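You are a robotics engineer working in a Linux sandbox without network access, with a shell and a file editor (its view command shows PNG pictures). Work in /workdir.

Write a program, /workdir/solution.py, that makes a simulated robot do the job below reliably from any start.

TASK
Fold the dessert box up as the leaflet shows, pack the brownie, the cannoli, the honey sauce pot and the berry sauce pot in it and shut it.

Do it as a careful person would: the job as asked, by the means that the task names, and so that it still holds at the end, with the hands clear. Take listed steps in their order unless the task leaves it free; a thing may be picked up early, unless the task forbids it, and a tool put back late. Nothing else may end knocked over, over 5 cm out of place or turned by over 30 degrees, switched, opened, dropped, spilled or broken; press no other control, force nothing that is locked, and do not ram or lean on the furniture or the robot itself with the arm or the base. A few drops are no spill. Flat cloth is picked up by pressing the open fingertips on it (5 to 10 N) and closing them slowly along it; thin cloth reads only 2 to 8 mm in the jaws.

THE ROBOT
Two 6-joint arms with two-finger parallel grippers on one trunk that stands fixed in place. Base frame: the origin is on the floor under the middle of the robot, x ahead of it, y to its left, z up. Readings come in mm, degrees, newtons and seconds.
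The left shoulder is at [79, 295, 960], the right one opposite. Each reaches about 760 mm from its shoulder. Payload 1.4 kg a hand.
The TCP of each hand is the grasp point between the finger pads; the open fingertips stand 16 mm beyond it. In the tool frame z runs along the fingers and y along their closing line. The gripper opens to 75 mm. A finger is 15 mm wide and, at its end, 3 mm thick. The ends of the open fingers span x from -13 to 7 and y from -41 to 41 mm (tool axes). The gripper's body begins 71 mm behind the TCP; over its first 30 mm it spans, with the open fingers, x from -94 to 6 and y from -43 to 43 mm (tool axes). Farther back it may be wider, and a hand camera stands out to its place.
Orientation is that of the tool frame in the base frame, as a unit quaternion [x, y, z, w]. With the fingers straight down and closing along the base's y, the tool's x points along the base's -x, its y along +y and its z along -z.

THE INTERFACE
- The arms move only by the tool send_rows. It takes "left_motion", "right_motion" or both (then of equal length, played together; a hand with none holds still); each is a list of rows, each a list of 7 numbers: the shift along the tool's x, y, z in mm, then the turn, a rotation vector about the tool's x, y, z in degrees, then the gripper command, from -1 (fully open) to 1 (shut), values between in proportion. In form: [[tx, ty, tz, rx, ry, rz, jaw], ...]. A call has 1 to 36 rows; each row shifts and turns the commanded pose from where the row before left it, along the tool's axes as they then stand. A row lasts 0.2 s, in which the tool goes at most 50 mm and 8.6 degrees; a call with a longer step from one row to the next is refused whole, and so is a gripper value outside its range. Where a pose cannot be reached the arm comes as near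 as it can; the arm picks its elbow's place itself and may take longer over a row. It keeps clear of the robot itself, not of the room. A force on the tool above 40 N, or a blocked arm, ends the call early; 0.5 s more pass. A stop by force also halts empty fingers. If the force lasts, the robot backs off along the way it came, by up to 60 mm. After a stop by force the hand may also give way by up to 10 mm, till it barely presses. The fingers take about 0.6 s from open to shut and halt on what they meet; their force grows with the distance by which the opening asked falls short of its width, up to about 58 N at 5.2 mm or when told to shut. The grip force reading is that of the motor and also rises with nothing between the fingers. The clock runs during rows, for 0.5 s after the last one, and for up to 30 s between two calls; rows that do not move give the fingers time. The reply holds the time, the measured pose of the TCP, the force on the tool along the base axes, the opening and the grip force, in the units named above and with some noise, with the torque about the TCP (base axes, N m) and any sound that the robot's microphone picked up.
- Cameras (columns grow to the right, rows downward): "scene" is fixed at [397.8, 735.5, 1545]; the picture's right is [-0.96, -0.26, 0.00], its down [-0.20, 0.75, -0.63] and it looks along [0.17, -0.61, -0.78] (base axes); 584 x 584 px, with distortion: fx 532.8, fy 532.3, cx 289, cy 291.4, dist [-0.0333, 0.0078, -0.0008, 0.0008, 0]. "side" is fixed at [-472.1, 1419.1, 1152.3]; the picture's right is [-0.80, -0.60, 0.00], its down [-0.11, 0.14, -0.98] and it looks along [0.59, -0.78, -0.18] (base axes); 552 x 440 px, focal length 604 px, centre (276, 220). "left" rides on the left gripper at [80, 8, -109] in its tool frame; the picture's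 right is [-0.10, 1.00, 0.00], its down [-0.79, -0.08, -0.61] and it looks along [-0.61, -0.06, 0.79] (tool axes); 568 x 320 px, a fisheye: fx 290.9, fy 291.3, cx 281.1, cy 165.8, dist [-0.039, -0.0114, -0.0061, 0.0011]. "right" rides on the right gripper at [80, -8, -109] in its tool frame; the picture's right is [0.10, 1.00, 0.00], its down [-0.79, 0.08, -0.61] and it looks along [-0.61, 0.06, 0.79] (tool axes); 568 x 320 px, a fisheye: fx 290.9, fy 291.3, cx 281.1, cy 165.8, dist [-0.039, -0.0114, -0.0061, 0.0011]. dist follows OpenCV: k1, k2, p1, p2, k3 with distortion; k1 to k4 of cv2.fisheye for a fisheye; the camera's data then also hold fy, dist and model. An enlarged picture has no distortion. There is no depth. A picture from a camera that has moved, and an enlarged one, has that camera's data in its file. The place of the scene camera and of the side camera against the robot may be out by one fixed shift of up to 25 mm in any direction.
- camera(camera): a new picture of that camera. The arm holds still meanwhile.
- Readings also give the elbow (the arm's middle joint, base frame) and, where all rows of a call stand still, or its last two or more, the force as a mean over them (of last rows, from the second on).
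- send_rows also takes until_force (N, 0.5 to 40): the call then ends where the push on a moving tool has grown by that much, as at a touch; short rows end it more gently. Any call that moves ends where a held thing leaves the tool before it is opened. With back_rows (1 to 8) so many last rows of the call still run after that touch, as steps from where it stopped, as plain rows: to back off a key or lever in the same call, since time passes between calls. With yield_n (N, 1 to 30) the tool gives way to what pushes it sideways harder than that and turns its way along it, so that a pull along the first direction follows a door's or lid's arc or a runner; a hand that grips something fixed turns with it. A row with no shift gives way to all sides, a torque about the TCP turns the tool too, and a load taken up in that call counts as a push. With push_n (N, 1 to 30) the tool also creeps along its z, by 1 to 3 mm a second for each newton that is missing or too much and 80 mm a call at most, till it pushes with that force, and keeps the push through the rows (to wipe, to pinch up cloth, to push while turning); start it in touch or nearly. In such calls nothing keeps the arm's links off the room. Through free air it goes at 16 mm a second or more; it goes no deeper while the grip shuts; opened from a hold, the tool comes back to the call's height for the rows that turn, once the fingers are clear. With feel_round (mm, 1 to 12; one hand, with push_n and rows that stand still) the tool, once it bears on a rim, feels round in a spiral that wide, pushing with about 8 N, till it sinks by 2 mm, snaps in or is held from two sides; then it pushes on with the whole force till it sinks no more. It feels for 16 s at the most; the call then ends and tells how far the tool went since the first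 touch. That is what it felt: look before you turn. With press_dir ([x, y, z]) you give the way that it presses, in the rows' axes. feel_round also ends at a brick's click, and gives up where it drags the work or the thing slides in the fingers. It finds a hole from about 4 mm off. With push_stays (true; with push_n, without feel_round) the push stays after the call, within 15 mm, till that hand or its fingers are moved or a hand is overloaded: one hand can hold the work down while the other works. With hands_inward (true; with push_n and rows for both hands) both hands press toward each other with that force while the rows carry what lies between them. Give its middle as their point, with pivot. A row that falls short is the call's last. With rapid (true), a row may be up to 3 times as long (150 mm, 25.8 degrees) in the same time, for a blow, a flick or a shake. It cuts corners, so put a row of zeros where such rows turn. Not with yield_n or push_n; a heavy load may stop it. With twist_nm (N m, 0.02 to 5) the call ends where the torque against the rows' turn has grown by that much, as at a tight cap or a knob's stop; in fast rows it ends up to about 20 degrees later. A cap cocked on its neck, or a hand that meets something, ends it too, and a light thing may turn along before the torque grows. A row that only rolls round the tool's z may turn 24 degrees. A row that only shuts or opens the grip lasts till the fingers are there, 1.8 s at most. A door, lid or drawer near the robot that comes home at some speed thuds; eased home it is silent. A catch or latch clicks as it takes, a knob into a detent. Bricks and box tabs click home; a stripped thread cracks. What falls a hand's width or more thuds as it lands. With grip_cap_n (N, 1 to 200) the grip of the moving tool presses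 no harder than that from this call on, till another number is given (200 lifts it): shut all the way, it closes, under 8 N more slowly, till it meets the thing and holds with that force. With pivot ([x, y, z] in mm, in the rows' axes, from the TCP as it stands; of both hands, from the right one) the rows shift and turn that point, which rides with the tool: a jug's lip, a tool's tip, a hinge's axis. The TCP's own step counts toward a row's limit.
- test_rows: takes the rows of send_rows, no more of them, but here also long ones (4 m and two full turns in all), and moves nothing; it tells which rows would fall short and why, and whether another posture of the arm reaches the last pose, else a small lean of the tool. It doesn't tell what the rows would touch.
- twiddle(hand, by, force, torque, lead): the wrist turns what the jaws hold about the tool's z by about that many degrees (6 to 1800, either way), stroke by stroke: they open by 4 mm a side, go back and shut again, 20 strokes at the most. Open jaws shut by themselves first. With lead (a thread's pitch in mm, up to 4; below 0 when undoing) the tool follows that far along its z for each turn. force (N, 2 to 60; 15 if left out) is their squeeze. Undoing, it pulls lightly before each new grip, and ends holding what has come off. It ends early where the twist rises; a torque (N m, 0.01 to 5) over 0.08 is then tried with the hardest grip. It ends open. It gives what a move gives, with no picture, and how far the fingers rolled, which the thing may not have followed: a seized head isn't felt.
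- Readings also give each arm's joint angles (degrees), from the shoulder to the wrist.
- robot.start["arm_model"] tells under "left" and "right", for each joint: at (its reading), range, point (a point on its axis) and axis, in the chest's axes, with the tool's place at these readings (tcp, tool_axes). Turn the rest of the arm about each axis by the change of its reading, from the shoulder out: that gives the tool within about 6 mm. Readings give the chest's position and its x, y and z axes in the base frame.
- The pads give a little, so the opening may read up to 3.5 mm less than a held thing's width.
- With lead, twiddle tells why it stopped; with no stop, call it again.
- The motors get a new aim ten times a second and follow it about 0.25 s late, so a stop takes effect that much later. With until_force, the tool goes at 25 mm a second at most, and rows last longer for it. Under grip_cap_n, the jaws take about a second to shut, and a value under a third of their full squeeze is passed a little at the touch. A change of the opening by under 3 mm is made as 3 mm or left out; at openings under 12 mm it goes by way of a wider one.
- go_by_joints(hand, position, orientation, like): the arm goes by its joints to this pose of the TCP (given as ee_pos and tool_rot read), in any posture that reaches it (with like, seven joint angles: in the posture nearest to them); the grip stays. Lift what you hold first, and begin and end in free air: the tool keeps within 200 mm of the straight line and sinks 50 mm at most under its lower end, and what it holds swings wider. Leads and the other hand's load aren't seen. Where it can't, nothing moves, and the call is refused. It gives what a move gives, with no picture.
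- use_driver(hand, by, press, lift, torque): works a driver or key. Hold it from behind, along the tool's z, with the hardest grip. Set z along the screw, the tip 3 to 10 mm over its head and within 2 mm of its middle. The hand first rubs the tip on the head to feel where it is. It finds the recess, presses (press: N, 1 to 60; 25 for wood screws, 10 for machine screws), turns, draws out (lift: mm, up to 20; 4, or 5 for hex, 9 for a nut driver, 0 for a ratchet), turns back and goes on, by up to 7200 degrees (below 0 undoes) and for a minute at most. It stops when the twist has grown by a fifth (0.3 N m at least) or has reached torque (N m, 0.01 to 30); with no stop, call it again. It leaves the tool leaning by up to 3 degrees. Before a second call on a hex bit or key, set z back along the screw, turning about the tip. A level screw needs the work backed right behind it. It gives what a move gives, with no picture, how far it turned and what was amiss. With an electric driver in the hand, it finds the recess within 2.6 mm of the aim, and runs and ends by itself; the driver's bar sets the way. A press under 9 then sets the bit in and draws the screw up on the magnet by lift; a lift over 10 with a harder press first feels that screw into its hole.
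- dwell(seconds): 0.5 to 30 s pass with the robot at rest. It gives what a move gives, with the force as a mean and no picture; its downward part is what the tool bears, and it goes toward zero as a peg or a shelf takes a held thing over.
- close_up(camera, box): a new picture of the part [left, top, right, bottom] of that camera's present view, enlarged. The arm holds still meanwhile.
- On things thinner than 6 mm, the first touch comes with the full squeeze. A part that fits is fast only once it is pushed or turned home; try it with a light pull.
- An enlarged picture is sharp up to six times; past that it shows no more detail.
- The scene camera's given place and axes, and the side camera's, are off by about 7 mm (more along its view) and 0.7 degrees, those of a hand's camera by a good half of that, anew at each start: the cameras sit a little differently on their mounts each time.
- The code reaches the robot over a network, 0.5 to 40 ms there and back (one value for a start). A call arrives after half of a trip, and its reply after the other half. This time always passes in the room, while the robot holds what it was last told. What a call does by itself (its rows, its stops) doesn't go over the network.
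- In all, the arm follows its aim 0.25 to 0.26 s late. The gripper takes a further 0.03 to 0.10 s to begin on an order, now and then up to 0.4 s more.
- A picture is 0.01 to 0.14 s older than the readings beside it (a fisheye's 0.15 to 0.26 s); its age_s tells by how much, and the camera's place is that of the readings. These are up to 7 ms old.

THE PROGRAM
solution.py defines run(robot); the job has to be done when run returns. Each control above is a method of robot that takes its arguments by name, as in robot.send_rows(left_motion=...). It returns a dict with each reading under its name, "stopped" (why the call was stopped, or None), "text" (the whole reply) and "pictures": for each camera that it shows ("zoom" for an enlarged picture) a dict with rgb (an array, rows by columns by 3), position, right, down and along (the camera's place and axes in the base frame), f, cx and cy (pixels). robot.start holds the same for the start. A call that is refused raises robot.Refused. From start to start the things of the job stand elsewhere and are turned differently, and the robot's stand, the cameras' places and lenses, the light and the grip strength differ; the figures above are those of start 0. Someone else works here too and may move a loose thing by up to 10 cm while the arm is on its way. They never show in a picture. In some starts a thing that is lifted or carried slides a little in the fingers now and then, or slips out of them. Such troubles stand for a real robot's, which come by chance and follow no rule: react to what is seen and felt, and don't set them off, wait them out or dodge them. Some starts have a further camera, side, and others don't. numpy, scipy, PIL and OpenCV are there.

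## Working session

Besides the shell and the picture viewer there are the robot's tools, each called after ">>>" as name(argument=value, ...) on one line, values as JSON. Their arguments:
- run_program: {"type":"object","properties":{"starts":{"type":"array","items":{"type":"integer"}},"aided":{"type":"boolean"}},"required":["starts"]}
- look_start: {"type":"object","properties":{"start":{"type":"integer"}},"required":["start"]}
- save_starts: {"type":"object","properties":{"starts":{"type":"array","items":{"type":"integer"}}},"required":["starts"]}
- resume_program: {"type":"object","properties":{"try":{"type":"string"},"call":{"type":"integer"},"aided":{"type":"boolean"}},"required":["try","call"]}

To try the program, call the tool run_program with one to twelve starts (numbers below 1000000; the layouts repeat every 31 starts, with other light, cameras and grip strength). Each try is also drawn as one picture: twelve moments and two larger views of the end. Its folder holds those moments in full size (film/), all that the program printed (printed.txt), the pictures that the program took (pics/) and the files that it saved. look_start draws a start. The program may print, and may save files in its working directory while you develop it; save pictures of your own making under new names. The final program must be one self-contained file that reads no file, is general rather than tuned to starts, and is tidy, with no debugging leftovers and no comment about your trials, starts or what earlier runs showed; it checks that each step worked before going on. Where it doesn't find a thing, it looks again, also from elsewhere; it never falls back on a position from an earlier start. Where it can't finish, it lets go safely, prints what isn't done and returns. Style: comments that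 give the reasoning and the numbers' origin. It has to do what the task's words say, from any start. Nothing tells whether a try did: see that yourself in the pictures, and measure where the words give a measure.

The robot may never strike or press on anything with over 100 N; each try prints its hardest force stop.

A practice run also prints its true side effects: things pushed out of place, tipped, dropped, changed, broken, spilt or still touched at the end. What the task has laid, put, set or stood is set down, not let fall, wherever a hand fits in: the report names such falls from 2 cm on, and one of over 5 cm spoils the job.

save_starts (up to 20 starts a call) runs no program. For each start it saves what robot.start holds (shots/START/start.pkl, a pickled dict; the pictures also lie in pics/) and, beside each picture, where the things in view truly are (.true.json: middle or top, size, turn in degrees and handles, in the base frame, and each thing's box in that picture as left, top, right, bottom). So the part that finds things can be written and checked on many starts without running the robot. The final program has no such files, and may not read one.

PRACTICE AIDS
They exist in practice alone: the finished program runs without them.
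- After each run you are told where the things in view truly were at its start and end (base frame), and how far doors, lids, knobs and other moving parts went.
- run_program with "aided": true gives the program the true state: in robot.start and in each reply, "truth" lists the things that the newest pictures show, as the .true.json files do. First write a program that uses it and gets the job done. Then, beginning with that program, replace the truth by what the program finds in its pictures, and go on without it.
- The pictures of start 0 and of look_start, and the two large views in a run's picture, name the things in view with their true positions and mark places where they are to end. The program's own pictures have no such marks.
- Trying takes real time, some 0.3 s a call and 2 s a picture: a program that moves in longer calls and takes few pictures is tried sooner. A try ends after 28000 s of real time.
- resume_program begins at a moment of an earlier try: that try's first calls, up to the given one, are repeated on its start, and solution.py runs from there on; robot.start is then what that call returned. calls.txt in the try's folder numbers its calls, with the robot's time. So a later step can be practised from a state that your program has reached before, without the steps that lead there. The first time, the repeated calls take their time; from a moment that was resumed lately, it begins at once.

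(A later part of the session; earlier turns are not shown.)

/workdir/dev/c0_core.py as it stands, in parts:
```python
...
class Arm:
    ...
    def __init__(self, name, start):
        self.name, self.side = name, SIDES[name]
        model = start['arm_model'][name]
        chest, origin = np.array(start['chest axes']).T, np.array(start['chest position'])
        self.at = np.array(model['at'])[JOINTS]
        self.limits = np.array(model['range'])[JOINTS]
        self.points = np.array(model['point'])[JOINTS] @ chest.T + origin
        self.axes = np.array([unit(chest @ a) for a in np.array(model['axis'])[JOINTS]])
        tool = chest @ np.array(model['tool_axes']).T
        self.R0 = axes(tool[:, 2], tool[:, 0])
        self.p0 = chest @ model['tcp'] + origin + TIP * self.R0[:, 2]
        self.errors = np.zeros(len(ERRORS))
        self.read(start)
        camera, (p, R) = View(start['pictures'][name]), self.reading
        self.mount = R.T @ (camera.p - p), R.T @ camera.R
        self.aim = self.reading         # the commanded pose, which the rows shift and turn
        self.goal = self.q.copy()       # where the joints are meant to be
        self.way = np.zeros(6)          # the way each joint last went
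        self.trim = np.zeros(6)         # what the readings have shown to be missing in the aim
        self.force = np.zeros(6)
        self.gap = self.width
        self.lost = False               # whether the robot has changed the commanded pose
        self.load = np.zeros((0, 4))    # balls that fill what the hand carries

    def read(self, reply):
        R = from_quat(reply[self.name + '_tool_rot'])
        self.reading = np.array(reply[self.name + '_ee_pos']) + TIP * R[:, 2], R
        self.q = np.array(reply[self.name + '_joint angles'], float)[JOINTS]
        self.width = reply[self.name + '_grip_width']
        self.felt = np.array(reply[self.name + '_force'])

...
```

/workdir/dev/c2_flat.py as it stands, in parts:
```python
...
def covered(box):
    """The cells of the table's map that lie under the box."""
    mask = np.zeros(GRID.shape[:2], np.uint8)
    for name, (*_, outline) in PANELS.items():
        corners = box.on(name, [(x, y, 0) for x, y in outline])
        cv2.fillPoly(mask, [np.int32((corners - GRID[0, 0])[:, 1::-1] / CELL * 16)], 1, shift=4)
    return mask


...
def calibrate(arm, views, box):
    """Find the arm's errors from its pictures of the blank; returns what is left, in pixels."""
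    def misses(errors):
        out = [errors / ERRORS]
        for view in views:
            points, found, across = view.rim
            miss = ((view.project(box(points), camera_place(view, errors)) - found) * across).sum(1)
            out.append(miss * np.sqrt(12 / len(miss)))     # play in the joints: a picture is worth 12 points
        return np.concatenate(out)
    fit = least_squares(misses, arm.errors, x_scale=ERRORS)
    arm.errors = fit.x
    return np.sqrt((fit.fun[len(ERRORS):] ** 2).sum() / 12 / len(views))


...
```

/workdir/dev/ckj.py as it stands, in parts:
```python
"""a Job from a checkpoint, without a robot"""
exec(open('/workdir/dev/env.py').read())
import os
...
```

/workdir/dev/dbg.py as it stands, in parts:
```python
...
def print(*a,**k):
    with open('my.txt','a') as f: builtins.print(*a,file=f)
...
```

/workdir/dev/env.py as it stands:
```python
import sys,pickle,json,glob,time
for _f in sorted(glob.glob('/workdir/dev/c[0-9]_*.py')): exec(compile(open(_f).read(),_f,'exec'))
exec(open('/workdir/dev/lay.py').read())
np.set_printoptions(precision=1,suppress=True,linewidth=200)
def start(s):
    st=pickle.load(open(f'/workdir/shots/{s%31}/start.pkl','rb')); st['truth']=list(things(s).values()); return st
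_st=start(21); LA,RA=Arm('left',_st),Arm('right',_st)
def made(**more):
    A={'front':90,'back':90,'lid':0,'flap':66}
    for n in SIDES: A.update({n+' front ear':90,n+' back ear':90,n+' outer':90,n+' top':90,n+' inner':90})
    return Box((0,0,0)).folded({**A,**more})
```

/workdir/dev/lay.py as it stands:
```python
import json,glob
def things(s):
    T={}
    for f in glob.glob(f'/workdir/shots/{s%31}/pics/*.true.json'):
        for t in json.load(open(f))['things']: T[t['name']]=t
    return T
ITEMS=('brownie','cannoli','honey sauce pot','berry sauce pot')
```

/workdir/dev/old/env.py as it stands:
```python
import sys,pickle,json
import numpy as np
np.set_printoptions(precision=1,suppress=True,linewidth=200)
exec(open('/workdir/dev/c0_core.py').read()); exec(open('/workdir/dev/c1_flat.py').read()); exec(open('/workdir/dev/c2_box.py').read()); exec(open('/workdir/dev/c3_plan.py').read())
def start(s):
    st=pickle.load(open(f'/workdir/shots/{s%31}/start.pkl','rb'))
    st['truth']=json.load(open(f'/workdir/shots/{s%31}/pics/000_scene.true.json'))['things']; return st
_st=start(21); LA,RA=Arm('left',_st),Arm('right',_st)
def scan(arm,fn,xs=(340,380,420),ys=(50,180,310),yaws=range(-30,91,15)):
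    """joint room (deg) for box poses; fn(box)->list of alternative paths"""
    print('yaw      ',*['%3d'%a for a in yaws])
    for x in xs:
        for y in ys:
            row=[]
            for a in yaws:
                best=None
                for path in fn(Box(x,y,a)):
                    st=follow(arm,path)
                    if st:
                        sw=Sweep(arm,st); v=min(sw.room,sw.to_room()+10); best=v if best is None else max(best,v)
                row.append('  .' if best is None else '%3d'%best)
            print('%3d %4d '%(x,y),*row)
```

View /tmp/m.png

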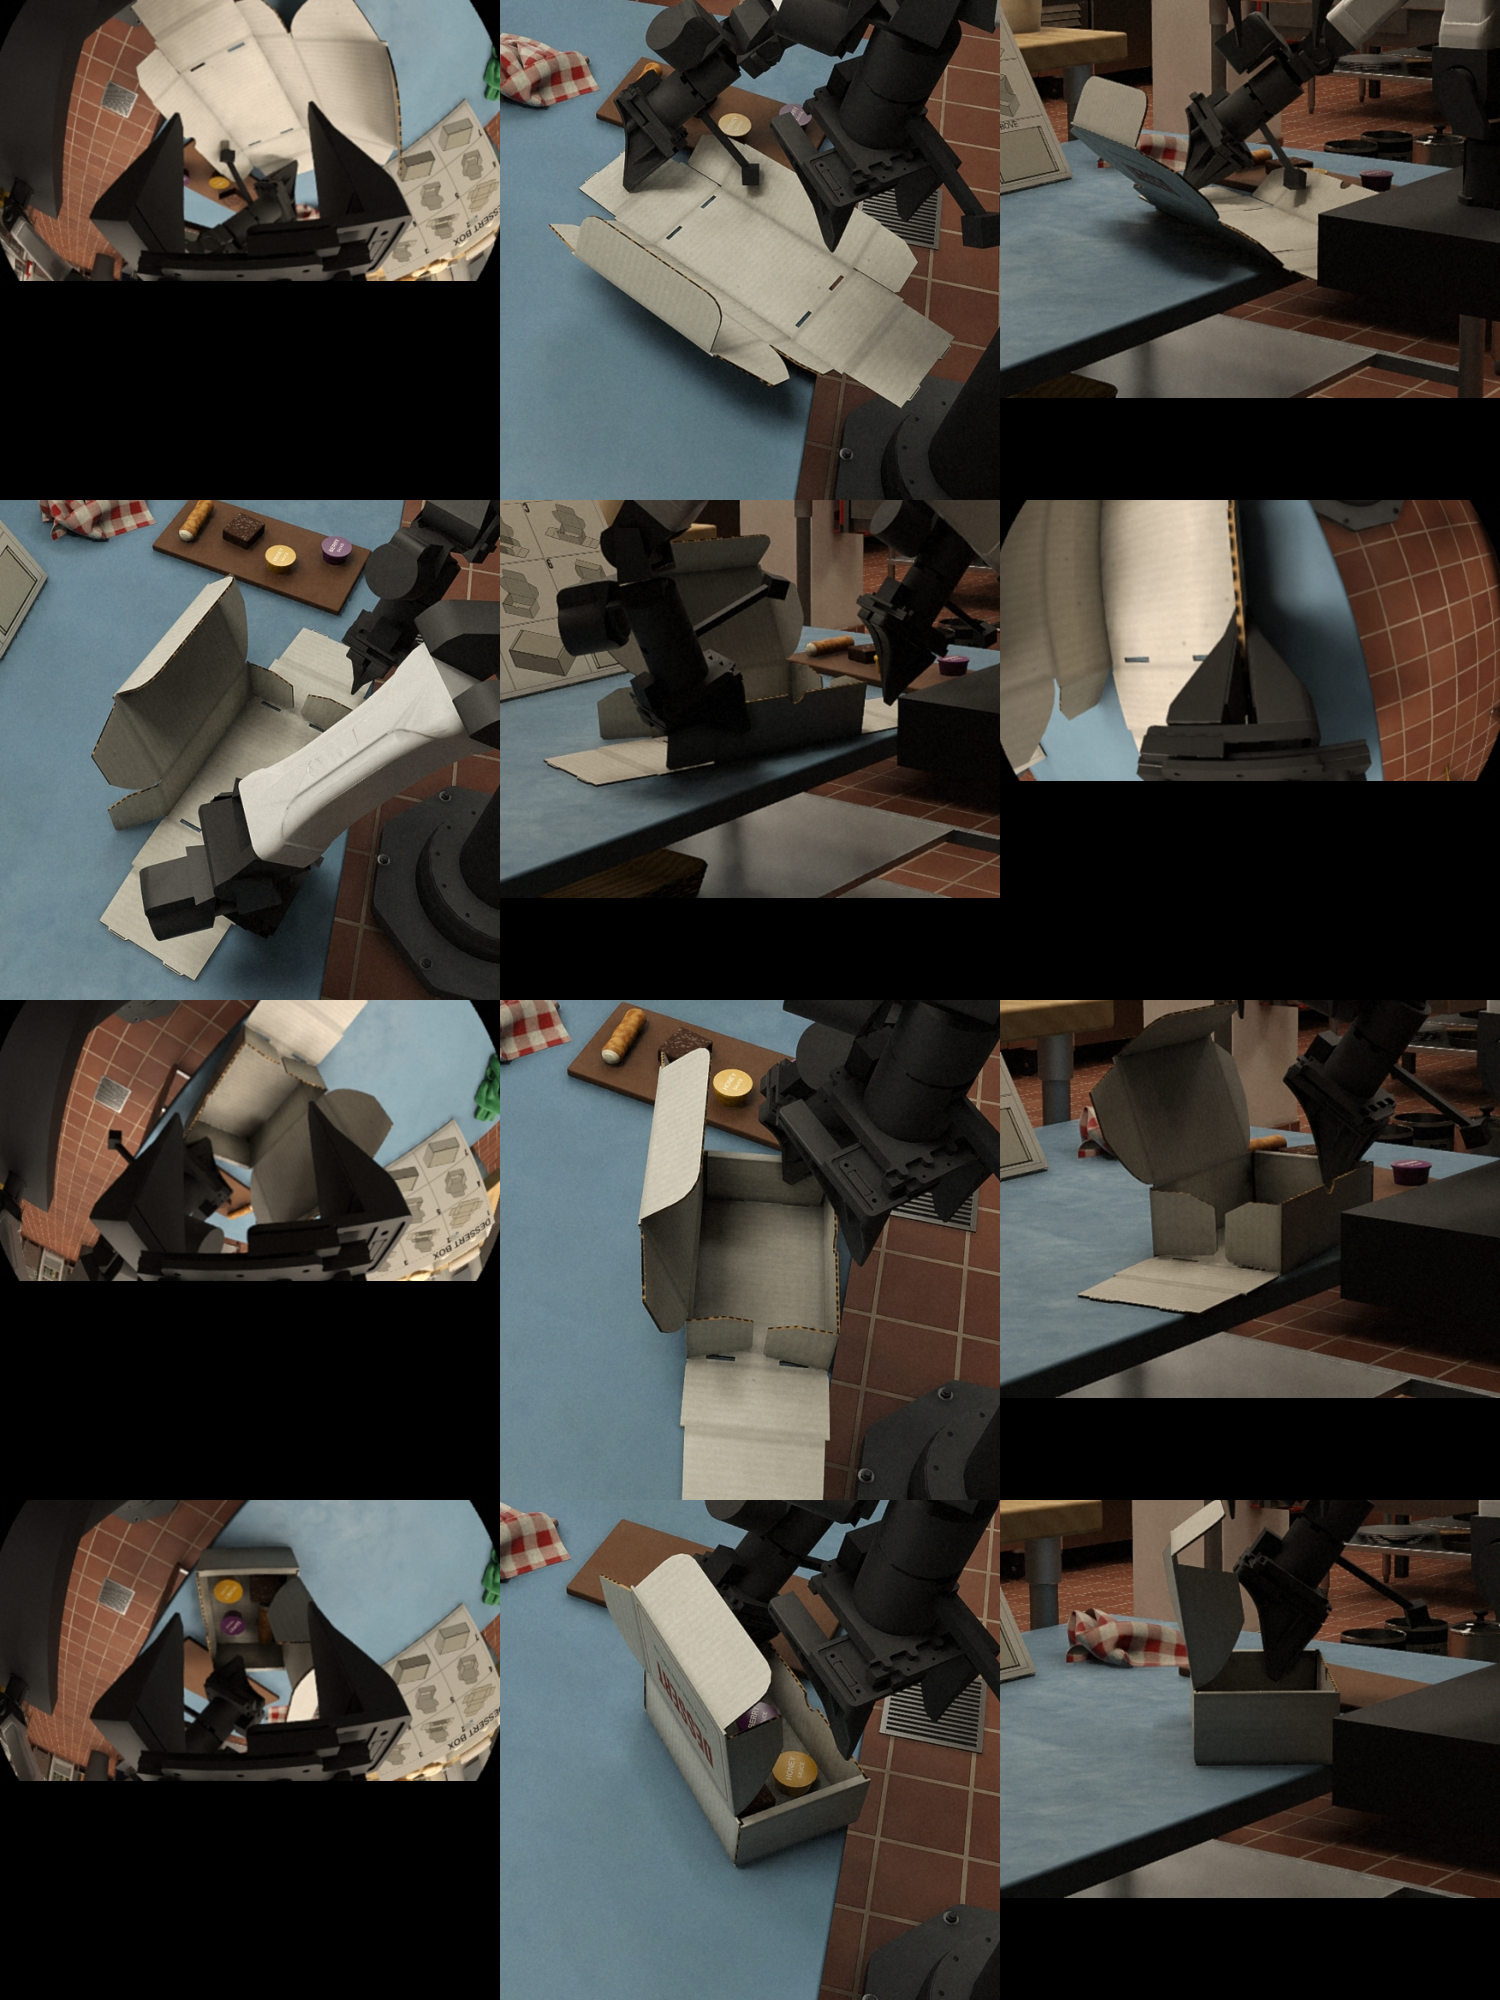

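```bash
cd /workdir; sed '/^class Table/,$d' dev/c2_flat.py; python3 - <<'E'
exec(open('/workdir/dev/env.py').read())
print([(s,tuple(np.int32(start(s)['pictures']['scene']['position'])),'side' in start(s)['pictures']) for s in (21,6,1,14,24,19,0,3,9,12,17,28)].__repr__().replace('np.int32',''))
E
```

```text
# ---------------------------------------------------------------- seeing the flat blank and the table

# Left half of the blank's cut outline; only the stretches with bare table beside them.
RIM = [[(-129.5, 11), (-129.5, 101)], [(-127.7, 103), (-126.5, 135.6), (-112.4, 160.8), (-70.3, 160.8)],
       [(-61.4, 171.3), (-59.4, 239.4), (-47.5, 239.4)], [(-18.8, 239.4), (18.8, 239.4)],
       [(47.5, 239.4), (59.4, 239.4), (61.4, 171.3)],
       [(70.3, 160.8), (112.4, 160.8), (126.5, 135.6), (127.7, 107)],
       [(139.6, 111.9), (151.5, 125.7), (168.3, 138.6), (185.1, 148), (226.7, 148), (249, 94)],
       [(256.4, 88.1), (292, 88.1)], [(314.8, 65.3), (314.8, 0)]]
CELL = 4        # side of a cell of the table's map
GRID = np.stack([*np.mgrid[100:1000:CELL, -700:900:CELL], np.full((900 // CELL, 1600 // CELL), TABLE)], -1)


def rim_points(box):
    """Points along the outline on the card's upper face, and the outward direction at each."""
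    points, normals = (np.vstack(v) for v in zip(*(edge_points(line, 6) for line in RIM)))
    points, normals = (np.vstack([v, v * [1, -1, 1]]) for v in (points + CARD / 2 * Z, normals))
    return box(points), normals @ box.R.T


def tint(colour):
    """How much bluer than red a colour is. The table has about 0.38 more of it than the card, in
    light and shade and whatever the camera's colour cast."""
    return np.log((colour[..., 2] + 5) / (colour[..., 0] + 5))


def sort_colours(colour, parting):
    """Which colours are those of the table, and which those of the card; `parting` is the tint between them."""
    red, green, blue = np.moveaxis(colour, -1, 0)
    bluer, greener = tint(colour) - parting, np.log((green + 5) / np.sqrt((red + 5) * (blue + 5)))
    plain = (green > 55) & (np.abs(greener) < 0.13)
    return plain & (bluer > 0), plain & (bluer < 0) & (bluer > -0.4)


def from_above(view):
    """The picture as it falls on the cells of the table's map; black where it does not."""
    pixels = view.project(GRID)
    ahead = (GRID - view.p) @ view.R[:, 2] > 0.4 * np.linalg.norm(GRID - view.p, axis=2)
    return view.colours(pixels) * (view.inside(pixels) & ahead)[..., None]


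def covered(box):
    """The cells of the table's map that lie under the box."""
    mask = np.zeros(GRID.shape[:2], np.uint8)
    for name, (*_, outline) in PANELS.items():
        corners = box.on(name, [(x, y, 0) for x, y in outline])
        cv2.fillPoly(mask, [np.int32((corners - GRID[0, 0])[:, 1::-1] / CELL * 16)], 1, shift=4)
    return mask


def find_blank(views):
    """The place where the blank's shape has most card inside it and most table round it."""
    cards, tables = np.zeros((2, *GRID.shape[:2]), np.float32)
    for colour in map(from_above, views):
        blue = tint(colour)[(colour[..., 1] > 90) & (tint(colour) > 0.12)]
        if len(blue) > 500:
            table, card = sort_colours(colour, np.median(blue) - 0.15)
            cards, tables = cards + (card & (colour[..., 1] > 130)), tables + table
    evidence, best = (cards - tables) / np.maximum(cards + tables, 1), (0, None)
    i, j, half = 112, 200, 90       # a cell in the middle of the map, and the blank's reach from it
    for yaw in range(-180, 180, 3):
        shape = covered(Box((*GRID[i, j, :2], yaw)))[i - half:i + half + 1, j - half:j + half + 1]
        pattern = 3.0 * shape - 2.0 * cv2.dilate(shape, np.ones((13, 13), np.uint8))
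        fit = cv2.filter2D(evidence, -1, pattern.astype(np.float32), borderType=cv2.BORDER_CONSTANT)
        if fit.max() > best[0]:
            best = fit.max(), Box((*GRID.reshape(-1, 3)[fit.argmax(), :2], yaw))
    return best[1]


def find_rim(view, points, normals, reach):
    """Look across each model point for the step from pale card to the bluer table."""
    pixels = view.project(points)
    along = view.project(points + cross(normals, Z)) - pixels
    across = along[:, ::-1] * [-1, 1] / np.linalg.norm(along, axis=1)[:, None]
    across *= np.sign((across * (view.project(points + normals) - pixels)).sum(1))[:, None]
    s = np.arange(-reach - 2, reach + 2.01, 0.5)
    colour = view.colours(pixels[:, None] + across[:, None] * s[:, None])
    inner, outer = colour[:, :-8], colour[:, 8:]
    step = (colour[:, 2:-6, 0] - colour[:, 6:-2, 0]) * (
        (inner.min(-1) > 70) & (tint(inner) < 0.2) & (tint(outer) > np.maximum(tint(inner) + 0.12, 0.05)))
    i, k = np.arange(len(points)), np.clip(step.argmax(1), 1, step.shape[1] - 2)
    a, b, c = step[i, k - 1], step[i, k], step[i, k + 1]
    fine = np.where((a > 0) & (c > 0), 0.25 * (a - c) / (a - 2 * b + c - 1e-6), 0)
    found = pixels + across * (s[4:-4][k] + np.clip(fine, -0.5, 0.5))[:, None]
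    return found, across, (b > 15) & view.inside(pixels, 4)


def fit_camera(view, box, reaches=(25, 16, 8, 4, 3), doubt=(10, 4)):
    """Move the camera till the blank's outline lies on the picture; keeps the points that agree."""
    points, normals = rim_points(box)
    p0, R0, x = view.p, view.R, np.zeros(6)
    for reach in reaches:
        found, across, ok = find_rim(view, points, normals, reach)

        def misses(x):
            pixels = view.project(points[ok], (p0 + x[:3], turn(x[3:]) @ R0))
            return np.r_[((pixels - found[ok]) * across[ok]).sum(1), x / np.repeat(doubt, 3)]
        fit = least_squares(misses, x, loss='cauchy', f_scale=max(0.5, reach / 5))
        x = fit.x
        view.p, view.R = p0 + x[:3], turn(x[3:]) @ R0
    seen = ok.sum()
    ok[ok] = np.abs(fit.fun[:-6]) < 1
    if ok.sum() < max(40, 0.8 * seen):
        view.p, view.R = p0, R0
        return False
    view.rim = box.local(points[ok]), found[ok], across[ok]
    view.parting = np.median(tint(view.colours(found[ok] - 5 * across[ok])) + tint(view.colours(found[ok] + 5 * across[ok]))) / 2
    return True


def calibrate(arm, views, box):
    """Find the arm's errors from its pictures of the blank; returns what is left, in pixels."""
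    def misses(errors):
        out = [errors / ERRORS]
        for view in views:
            points, found, across = view.rim
            miss = ((view.project(box(points), camera_place(view, errors)) - found) * across).sum(1)
            out.append(miss * np.sqrt(12 / len(miss)))     # play in the joints: a picture is worth 12 points
        return np.concatenate(out)
    fit = least_squares(misses, arm.errors, x_scale=ERRORS)
    arm.errors = fit.x
    return np.sqrt((fit.fun[len(ERRORS):] ** 2).sum() / 12 / len(views))


[(21, ((75), (635), (1969)), True), (6, ((991), (121), (1632)), True), (1, ((-380), (-783), (1994)), True), (14, ((47), (386), (1634)), True), (24, ((126), (1015), (1644)), True), (19, ((129), (-593), (1666)), True), (0, ((397), (735), (1545)), True), (3, ((1141), (553), (1732)), True), (9, ((-10), (711), (1395)), True), (12, ((244), (451), (1649)), True), (17, ((278), (480), (1682)), True), (28, ((335), (660), (1623)), True)]
```

```bash
cd /workdir; ls; ls dev; wc -c dev/c*.py; cat dev/c0_core.py
```

```text
__pycache__
dev
mk.sh
pics
runs
shots
solution.py
start0
base.py
c0_core.py
c1_box.py
c2_flat.py
c3_plan.py
c4_paths.py
c5_see.py
c6_job.py
ck
ck_old
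ckj.py
dbg.py
ds.py
edit.py
env.py
fake.py
kin.py
lay.py
lf.py
lg.py
lock
my.sh
old
rect.py
replay.py
rl.py
22199 dev/c0_core.py
 5211 dev/c1_box.py
 8006 dev/c2_flat.py
 9619 dev/c3_plan.py
17024 dev/c4_paths.py
 6165 dev/c5_see.py
30710 dev/c6_job.py
  613 dev/ckj.py
99547 total
"""Fold the dessert box, pack it and shut it.

Lengths are in mm, angles in degrees and forces in N. The arms are soft and their readings some
degrees off, so they are first calibrated against the flat blank, and forces are made by aiming
beyond the goal. The box is too light to stay put: one hand holds it while the other folds, and
it is slid to wherever both reach best. After each fold, a model of the box is fitted to the
pictures, and a fold that has not taken is made again.
"""
import re
from collections import namedtuple
from functools import partial
from itertools import product

import cv2
import numpy as np
from scipy.ndimage import map_coordinates
from scipy.optimize import least_squares
from scipy.sparse.csgraph import dijkstra
from scipy.spatial.distance import cdist

X, Y, Z = np.eye(3)
SIDES = {'left': 1, 'right': -1}
TABLE = 740.0      # height of the table top; the hands are calibrated against what lies on it
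CARD = 2.8         # thickness of the board


class Failed(Exception):
    """A step could not be brought to its end."""


# ---------------------------------------------------------------- geometry

def unit(v):
    v = np.asarray(v, float)
    return v / np.linalg.norm(v)


def cross(a, b):
    a, b = np.asarray(a, float), np.asarray(b, float)
    return a[..., [1, 2, 0]] * b[..., [2, 0, 1]] - a[..., [2, 0, 1]] * b[..., [1, 2, 0]]


def turn(w):
    """Rotation matrix of a rotation vector in degrees."""
    return cv2.Rodrigues(np.radians(np.asarray(w, float)))[0]


def rot(axis, deg):
    return turn(unit(axis) * deg)


def rotvec(R):
    """Rotation vector in degrees of a rotation matrix."""
    v = np.array([R[2, 1] - R[1, 2], R[0, 2] - R[2, 0], R[1, 0] - R[0, 1]]) / 2
    s, c = np.sqrt(v @ v), (np.trace(R) - 1) / 2
    if s < 1e-6:
        return np.degrees(v if c > 0 else cv2.Rodrigues(R)[0].ravel())
    return np.degrees(v * np.arctan2(s, c) / s)


def from_quat(q):
    x, y, z, w = unit(q)
    return np.array([[1 - 2 * (y * y + z * z), 2 * (x * y - z * w), 2 * (x * z + y * w)],
                     [2 * (x * y + z * w), 1 - 2 * (x * x + z * z), 2 * (y * z - x * w)],
                     [2 * (x * z - y * w), 2 * (y * z + x * w), 1 - 2 * (x * x + y * y)]])


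def axes(z, x):
    """Tool orientation with the fingers along z and their straight edge towards x."""
    z, x = unit(z), np.asarray(x, float)
    x = unit(x - z * (x @ z))
    return np.column_stack([x, cross(z, x), z])


def sin(deg):
    return np.sin(np.radians(deg))


def cos(deg):
    return np.cos(np.radians(deg))


def azimuth(v):
    return np.degrees(np.arctan2(v[1], v[0]))


DOWN = axes(-Z, -X)


def leaning(towards, tilt, roll=0):
    """Tool orientation whose fingers point down and by `tilt` to this azimuth; unrolled, the
    camera is on the side that the fingers point away from."""
    return rot(Z, towards) @ rot(Y, -tilt) @ rot(Z, roll) @ DOWN


def astride(out, tilt, side, along=0):
    """Tool orientation whose jaws close in the upright plane through `out`. The fingers point
    down, by `tilt` against `out` and by `along` out of that plane; `side` is that of the camera."""
    axis = cross(Z, out)
    return rot(axis, tilt) @ rot(out, along) @ axes(-Z, side * axis)


# ---------------------------------------------------------------- arms

JOINTS = [0, 1, 3, 4, 5, 6]     # the readings list seven joints, of which the third is fixed
TIP = 16.0                      # the fingertips stand this far beyond the TCP
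# A joint rests short of its aim by friction / stiffness (degrees); the aim leads it by as much.
SLACK = np.array([0.3, 1.6, 0.95, 1.2, 0.95, 1.0])
# Stiffness of the joints (N m / rad), from how far they give under a known push.
STIFF = np.array([80, 80, 80, 10, 10, 10.0])
MOST_LEAD = 135, 17.5   # mm, degrees; from 150 and 20 on, the robot takes the arm for blocked
NO_FORCE = np.zeros(6)
FLEX = 0.1      # the links give by this share more, which the motors' readings do not show
# Unknown errors of an arm and their likely size: six joint zeros (degrees), shift (mm) and turn
# of the whole arm against the table, shift and turn of the camera on its mount.
ERRORS = np.array([2, 2, 2, 3, 3, 3, 15, 15, 10, .7, .7, 2, 3, 3, 3, .4, .4, .4])
MIDDLE = np.array([400, 100, TABLE])    # the point that this turn is about


class Arm:
    """Kinematics of one arm. Poses are those of the point midway between the fingertips."""

    def __init__(self, name, start):
        self.name, self.side = name, SIDES[name]
        model = start['arm_model'][name]
        chest, origin = np.array(start['chest axes']).T, np.array(start['chest position'])
        self.at = np.array(model['at'])[JOINTS]
        self.limits = np.array(model['range'])[JOINTS]
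        self.points = np.array(model['point'])[JOINTS] @ chest.T + origin
        self.axes = np.array([unit(chest @ a) for a in np.array(model['axis'])[JOINTS]])
        tool = chest @ np.array(model['tool_axes']).T
        self.R0 = axes(tool[:, 2], tool[:, 0])
        self.p0 = chest @ model['tcp'] + origin + TIP * self.R0[:, 2]
        self.errors = np.zeros(len(ERRORS))
        self.read(start)
        camera, (p, R) = View(start['pictures'][name]), self.reading
        self.mount = R.T @ (camera.p - p), R.T @ camera.R
        self.aim = self.reading         # the commanded pose, which the rows shift and turn
        self.goal = self.q.copy()       # where the joints are meant to be
        self.way = np.zeros(6)          # the way each joint last went
        self.trim = np.zeros(6)         # what the readings have shown to be missing in the aim
        self.force = np.zeros(6)
        self.gap = self.width
        self.lost = False               # whether the robot has changed the commanded pose
        self.load = np.zeros((0, 4))    # balls that fill what the hand carries

    def read(self, reply):
        R = from_quat(reply[self.name + '_tool_rot'])
        self.reading = np.array(reply[self.name + '_ee_pos']) + TIP * R[:, 2], R
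        self.q = np.array(reply[self.name + '_joint angles'], float)[JOINTS]
        self.width = reply[self.name + '_grip_width']
        self.felt = np.array(reply[self.name + '_force'])

    def chain(self, q):
        """Pose as the robot reckons it, with each joint's place and axis."""
        R, t = np.eye(3), np.zeros(3)
        P, A = np.zeros((6, 3)), np.zeros((6, 3))
        for i in range(6):
            P[i], A[i] = R @ self.points[i] + t, R @ self.axes[i]
            R = R @ turn(self.axes[i] * (q[i] - self.at[i]))
            t = P[i] - R @ self.points[i]
        return R @ self.p0 + t, R @ self.R0, P, A

    def true(self, q, errors=None):
        """The same with the calibrated errors put in."""
        e = self.errors if errors is None else errors
        p, R, P, A = self.chain(q + e[:6])
        W = turn(e[9:12])
        shift = MIDDLE + e[6:9] - W @ MIDDLE
        return W @ p + shift, W @ R, P @ W.T + shift, A @ W.T

    def pose(self):
        return self.true(self.q - FLEX * self.lead(self.q, self.force))[:2]

    def missing(self):
        """The further force that would bring the fingertips from where they are to their goal."""
        p, _, P, A = self.true(self.goal)
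        J = cross(A, p - P).T
        return np.linalg.solve(J / (1000 * STIFF) @ J.T + 0.3 * np.eye(3), p - self.pose()[0])

    def solve(self, p, R, q, errors=None):
        """Joint readings that put the fingertips at (p, R), or None if out of range."""
        q = np.array(q, float)
        for _ in range(25):
            p0, R0, P, A = self.true(q, errors)
            miss = np.r_[p - p0, 200 * np.radians(rotvec(R @ R0.T))]
            if np.abs(miss).max() < 0.05:
                return q
            J = np.vstack([cross(A, p0 - P).T, 200 * A.T])
            step = np.degrees(np.linalg.solve(J.T @ J + 25 * np.eye(6), J.T @ miss))
            q = np.clip(q + step * min(1, 25 / np.abs(step).max()), *self.limits.T)
        return None

    def room(self, q):
        """Degrees left to the nearest joint limit; the stretched elbow counts as one."""
        return min((q - self.limits[:, 0]).min(), (self.limits[:, 1] - q).min(), q[2] - 22)

    def lead(self, q, force):
        """How far the aim must lie beyond the joints for the fingertips to exert this force (N) and
        moment (N mm)."""
        p, _, P, A = self.true(q)
        return np.degrees((cross(A, p - P) @ force[:3] + A @ force[3:]) / 1000 / STIFF)

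    def trace(self, path, speed):
        """Joint goals, one for each row, through the poses (p, R[, gap[, force]]) of a path."""
        q, gap, force = self.goal, self.gap, self.force
        p, R = self.true(q)[:2]
        steps = []
        for pose in path:
            p1, R1 = np.asarray(pose[0], float), pose[1]
            gap1 = gap if len(pose) < 3 or pose[2] is None else pose[2]
            force1 = np.r_[pose[3] if len(pose) > 3 else [], np.zeros(6)][:6]
            w = rotvec(R1 @ R.T)
            n = int(np.ceil(max(np.linalg.norm(p1 - p) / (0.2 * speed), np.linalg.norm(w) / min(7, speed / 12),
                                np.linalg.norm((force1 - force)[:3]) / 5, 1e-6)))
            for t in np.arange(1, n + 1) / n:
                q = self.solve(p + t * (p1 - p), turn(t * w) @ R, q)
                if q is None:
                    raise Failed('the %s arm does not reach %s' % (self.name, np.round(p1)))
                steps.append((q, gap1, force + t * (force1 - force)))
            p, R, gap, force = p1, R1, gap1, force1
        return self.eased(steps)

    def eased(self, steps):
        """A joint that is stopped short coasts on through its friction; so a long last step comes in three."""
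        (q0, _, force0), (q, gap, force) = ([(self.goal, None, self.force)] + steps)[-2:]
        shares = (0.55, 0.85, 1) if np.abs(q - q0)[:3].max() > 1.2 else (1,)
        return steps[:-1] + [(q0 + t * (q - q0), gap, force0 + t * (force - force0)) for t in shares]

    def rows(self, steps):
        """Rows that lead the joints to these goals against their friction."""
        rows = []
        for q, gap, force in steps:
            change = q - self.goal
            way = np.where(np.abs(change) > 0.08, np.sign(change), self.way)
            self.trim[way != self.way] = 0
            self.goal, self.way, self.gap, self.force = q, way, gap, force
            lead, (p, R) = (1 + FLEX) * self.lead(q, force), self.chain(q)[:2]
            for share in np.arange(1, 0, -0.03):
                aim = q + way * SLACK + self.trim + share * lead
                p1, R1 = self.chain(np.clip(aim, self.limits[:, 0] + 2, self.limits[:, 1] - 2))[:2]
                if np.linalg.norm(p1 - p) < MOST_LEAD[0] and np.linalg.norm(rotvec(R1 @ R.T)) < MOST_LEAD[1]:
                    break
            p, R = self.aim
            shift, w = (p1 - TIP * R1[:, 2]) - (p - TIP * R[:, 2]), rotvec(R.T @ R1)
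            n = int(np.ceil(max(np.linalg.norm(shift) / 49, np.linalg.norm(w) / 8.5, 1e-6)))
            for i in range(n):
                rows.append([float(v) for v in (*(R @ turn(w * i / n)).T @ shift / n, *w / n,
                                                np.clip(1 - gap / 37.5, -1, 1))])
            self.aim = p1, R1
        return rows


class Rig:
    """The robot: moves the arms along paths and takes pictures."""

    def __init__(self, robot):
        self.robot = robot
        self.left, self.right = Arm('left', robot.start), Arm('right', robot.start)
        self.arms = (self.left, self.right)
        self.reply = robot.start
        self.clicks = 0

    def other(self, arm):
        return self.right if arm is self.left else self.left

    def send(self, steps, persist=False, **options):
        """Play steps (joint goals, gap, force) for the arms given. With `persist`, go on after the
        jolt of card that snaps through, which the robot feels as a blow."""
        count = max(map(len, steps.values()))
        steps = {arm: s + s[-1:] * (count - len(s)) for arm, s in steps.items()}
        done = resumed = 0
        while done < count:
            rows, index = {arm: [] for arm in steps}, []
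            while done + len(set(index)) < count and len(index) < 32:
                i = done + len(set(index))
                new = {arm: arm.rows([s[i]]) for arm, s in steps.items()}
                most = max(map(len, new.values()))
                for arm, r in new.items():
                    rows[arm] += r + [[0.0] * 6 + r[-1][6:]] * (most - len(r))
                index += [i] * most
            before = {arm: arm.reading for arm in self.arms}
            self.reply = self.robot.send_rows(**{a.name + '_motion': r for a, r in rows.items()}, **options)
            text, stopped = self.reply['text'], self.reply['stopped']
            self.clicks += text.count('click')
            for arm in self.arms:
                arm.read(self.reply)
            done = index[-1] + 1
            short = [arm for arm in rows if arm.name + ' hand out of reach' in text]
            if not stopped and not short:
                continue
            meant = {arm: (arm.goal, arm.gap, arm.force) for arm in self.arms}
            for arm in self.arms if stopped else short:     # the measured pose has become the commanded one
                arm.aim, arm.goal, arm.lost = arm.reading if arm in rows else before[arm], arm.q.copy(), True
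                arm.way, arm.trim, arm.force = np.zeros(6), np.zeros(6), np.zeros(6)
            row = re.search(r'row (\d+).*(left the tool%s)' % ('|passed its limit' if persist else ''), stopped or '')
            if not row or resumed > 3 or any(len(arm.load) for arm in rows):
                raise Failed(stopped or 'out of reach')
            # Card that slides out of the jaws is no fault. Go on from that row; the stop has let
            # both hands go slack, so build their forces up anew.
            done = min(index[min(int(row[1]), len(index)) - 1], count - 1)
            steps = {**{arm: [m] * count for arm, m in meant.items() if m[2].any()}, **steps}
            n = int(max(np.linalg.norm(s[done][2][:3]) for s in steps.values()) / 4) + 1
            steps = {arm: [(*s[done][:2], s[done][2] * (i + 1) / n) for i in range(n)] + s[done + 1:]
                     for arm, s in steps.items()}
            count, done, resumed = n + count - done - 1, 0, resumed + 1

    def regain(self, arm):
        """Command the pose that the hand has, so that the commanded pose is known again."""
        reply, name = self.reply, arm.name
        try:
            self.reply = self.robot.go_by_joints(hand=name, position=reply[name + '_ee_pos'],
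                                                 orientation=reply[name + '_tool_rot'],
                                                 like=reply[name + '_joint angles'])
        except self.robot.Refused:
            return
        arm.aim, arm.goal, arm.way, arm.lost = arm.reading, arm.q.copy(), np.zeros(6), False
        arm.read(self.reply)

    def move(self, paths, speed=200, wait=0, **options):
        """Play a path for each of the arms given; wait adds rows at rest."""
        steps = {arm: arm.trace(path, speed) for arm, path in paths.items()}
        self.send({arm: s + s[-1:] * wait for arm, s in steps.items()}, **options)

    def dwell(self, seconds):
        self.reply = self.robot.dwell(seconds=seconds)
        for arm in self.arms:
            arm.read(self.reply)

    def push(self, arm, paths, speed=100, most=26):
        """Play paths against a spring: each makes up for the force that the last one lacked."""
        extra = np.zeros(6)
        for path in paths:
            path = [(p, R, gap, force + extra) for p, R, gap, force in path]
            path = [(p, R, gap, force * min(1, most / (np.linalg.norm(force[:3]) + 1e-6))) for p, R, gap, force in path]
            self.move({arm: path}, speed)
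            extra[:3] += 0.7 * arm.missing()

    def swing(self, arm, goals, gap=None, wait=0):
        """Go through these joint readings in straight lines in joint space."""
        line = [arm.goal]
        for q in goals:
            n = 1
            while True:     # as few rows as keep each within the robot's limits
                leg = [line[-1] + (q - line[-1]) * t for t in np.arange(n + 1) / n]
                poses = [arm.chain(v)[:2] for v in leg]
                worst = max(max(np.linalg.norm(b[0] - a[0]) / 45, np.linalg.norm(rotvec(b[1] @ a[1].T)) / 8)
                            for a, b in zip(poses, poses[1:]))
                if worst <= 1:
                    break
                n = max(n + 1, int(n * worst))
            line += leg[1:]
        steps = arm.eased([(v, arm.gap if gap is None else gap, NO_FORCE) for v in line[1:]])
        self.send({arm: steps + steps[-1:] * wait})

    def settle(self, arm, within=2):
        """Work the joints that rest off their goal closer to it. Only for a hand in free air."""
        for _ in range(3):
            if np.linalg.norm(arm.true(arm.goal)[0] - arm.pose()[0]) < within:
                return
            miss = arm.goal - arm.q
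            way = np.where(np.abs(miss) > 0.15, np.sign(miss), arm.way)
            arm.trim = np.clip(np.where(way == arm.way, arm.trim + 0.8 * miss, 0), -1.5, 1.5)
            arm.way = way
            self.send({arm: [(arm.goal, arm.gap, arm.force)]})

    def let_go(self, arm, gap, back=70):
        """Open the jaws, creeping back meanwhile so that they come off the card, and draw away."""
        p, R = arm.true(arm.goal)[:2]
        for far in (back, 0.7 * back, 0.4 * back, 4):       # as far as the arm can
            try:
                steps = arm.trace([(p - d * R[:, 2], R, gap) for d in (1, 2, 3, 4, far)], 150)
            except Failed:
                continue
            return self.send({arm: steps})
        raise Failed('the %s hand cannot draw back' % arm.name)

    def look(self, arm):
        """A picture from this hand's camera, with what is needed to place it."""
        return hand_view(arm, self.robot.camera(camera=arm.name)['pictures'][arm.name])


# ---------------------------------------------------------------- cameras

class View:
    """A picture with the place of its camera; the columns of R are right, down and along."""

    def __init__(self, picture):
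        self.rgb = picture['rgb']
        self.p = np.array(picture['position'], float)
        self.R = np.column_stack([picture[k] for k in ('right', 'down', 'along')]).astype(float)
        self.f = np.array([picture['f'], picture.get('fy', picture['f'])])
        self.centre = np.array([picture['cx'], picture['cy']])
        self.dist = picture.get('dist')
        self.fisheye = picture.get('model') == 'fisheye'
        self.smooth = cv2.GaussianBlur(self.rgb.astype(np.float32), (0, 0), 0.7)

    def project(self, points, place=None):
        p, R = place or (self.p, self.R)
        x, y, z = np.moveaxis((points - p) @ R, -1, 0)
        k = self.dist
        if self.fisheye:
            r = np.hypot(x, y) + 1e-9
            t = np.arctan2(r, z)
            t2 = np.minimum(t, 1.3) ** 2
            s = t * (1 + t2 * (k[0] + t2 * (k[1] + t2 * (k[2] + t2 * k[3])))) / r
            a, b = x * s, y * s
        else:
            z = np.maximum(z, 1e-3)
            a, b = x / z, y / z
            if k is not None:
                r2 = np.minimum(a * a + b * b, 1.5)
                g = 1 + r2 * (k[0] + r2 * (k[1] + r2 * k[4]))
                a, b = (a * g + 2 * k[2] * a * b + k[3] * (r2 + 2 * a * a),
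                        b * g + k[2] * (r2 + 2 * b * b) + 2 * k[3] * a * b)
        return np.stack([a, b], -1) * self.f + self.centre

    def inside(self, pixels, margin=3):
        size = np.array(self.rgb.shape[1::-1])
        return ((pixels > margin) & (pixels < size - 1 - margin)).all(-1)

    def colours(self, pixels):
        return np.stack([map_coordinates(self.smooth[..., k], [pixels[..., 1], pixels[..., 0]], order=1)
                         for k in range(3)], -1)


def hand_view(arm, picture):
    view = View(picture)
    R = view.R @ arm.mount[1].T      # the camera's given place tells where the hand was read to be
    view.arm, view.q = arm, arm.solve(view.p - R @ arm.mount[0], R, arm.q, np.zeros(len(ERRORS)))
    if view.q is None:
        view.q = arm.q.copy()
    view.p, view.R = camera_place(view, arm.errors)
    return view


def camera_place(view, errors):
    p, R = view.arm.true(view.q, errors)[:2]
    return p + R @ (view.arm.mount[0] + errors[12:15]), R @ turn(errors[15:18]) @ view.arm.mount[1]


# ---------------------------------------------------------------- clearance

def hand_balls(gap, side):
    """Balls (x, y, z, radius) that fill the hand, from the fingertips, in tool axes."""
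    balls = []
    for s in (-1, 1):
        y = gap / 2
        balls += [(x, s * (y + dy), z, r) for x, dy, z, r in (
            (4, 2, -2, 2.5), (-3, 2, -2, 2.5), (3, 3, -14, 4), (-14, 3, -14, 4), (1, 5, -30, 6), (-13, 5, -30, 6),
            (-27, 5, -30, 6), (-1, 9, -47, 8), (-21, 9, -47, 8), (-41, 9, -47, 8),
            (-5, 14, -67, 12), (-31, 14, -67, 12), (-57, 14, -69, 12), (-84, 14, -74, 10))]
        balls += [(x, s * 30, -93, 15) for x in (-8, -44, -80)]
    balls += [(-8, 0, -93, 15), (-88, 0, -103, 20), (-44, 0, -120, 31), (-44, 0, -155, 31),
              (10, 4 * side, -148, 7), (35, 5 * side, -146, 7), (60, 6 * side, -143, 7), (90, 8 * side, -138, 21)]
    return np.array(balls, float)


def arm_balls(arm, q, gap):
    """Centres and radii of balls that fill the hand and the arm. The forearm is cranked at the elbow."""
    p, R, P, A = arm.true(q)
    hand = np.vstack([hand_balls(gap, arm.side), arm.load])
    wrist = P[4] + A[4] * ((P[5] - P[4]) @ A[4])     # where the last two axes meet
    crank = P[2] + 62 * unit(cross(P[3] - P[2], A[2]))
    link = [(wrist, 33), (wrist + 1.2 * (P[4] - wrist), 33), (P[3] + 12 * A[3], 35), (P[3] - 12 * A[3], 35)]
    link += [(P[3] + t * (crank - P[3]), 30 + 10 * t) for t in (0.17, 0.34, 0.51, 0.68, 0.85)] + [((P[2] + crank) / 2, 55)]
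    link += [(P[2] + t * (P[1] - P[2]), 38) for t in (0.1, 0.3, 0.5, 0.7)]
    return (np.vstack([hand[:, :3] @ R.T + p, [c for c, _ in link]]), np.r_[hand[:, 3], [r for _, r in link]])
```

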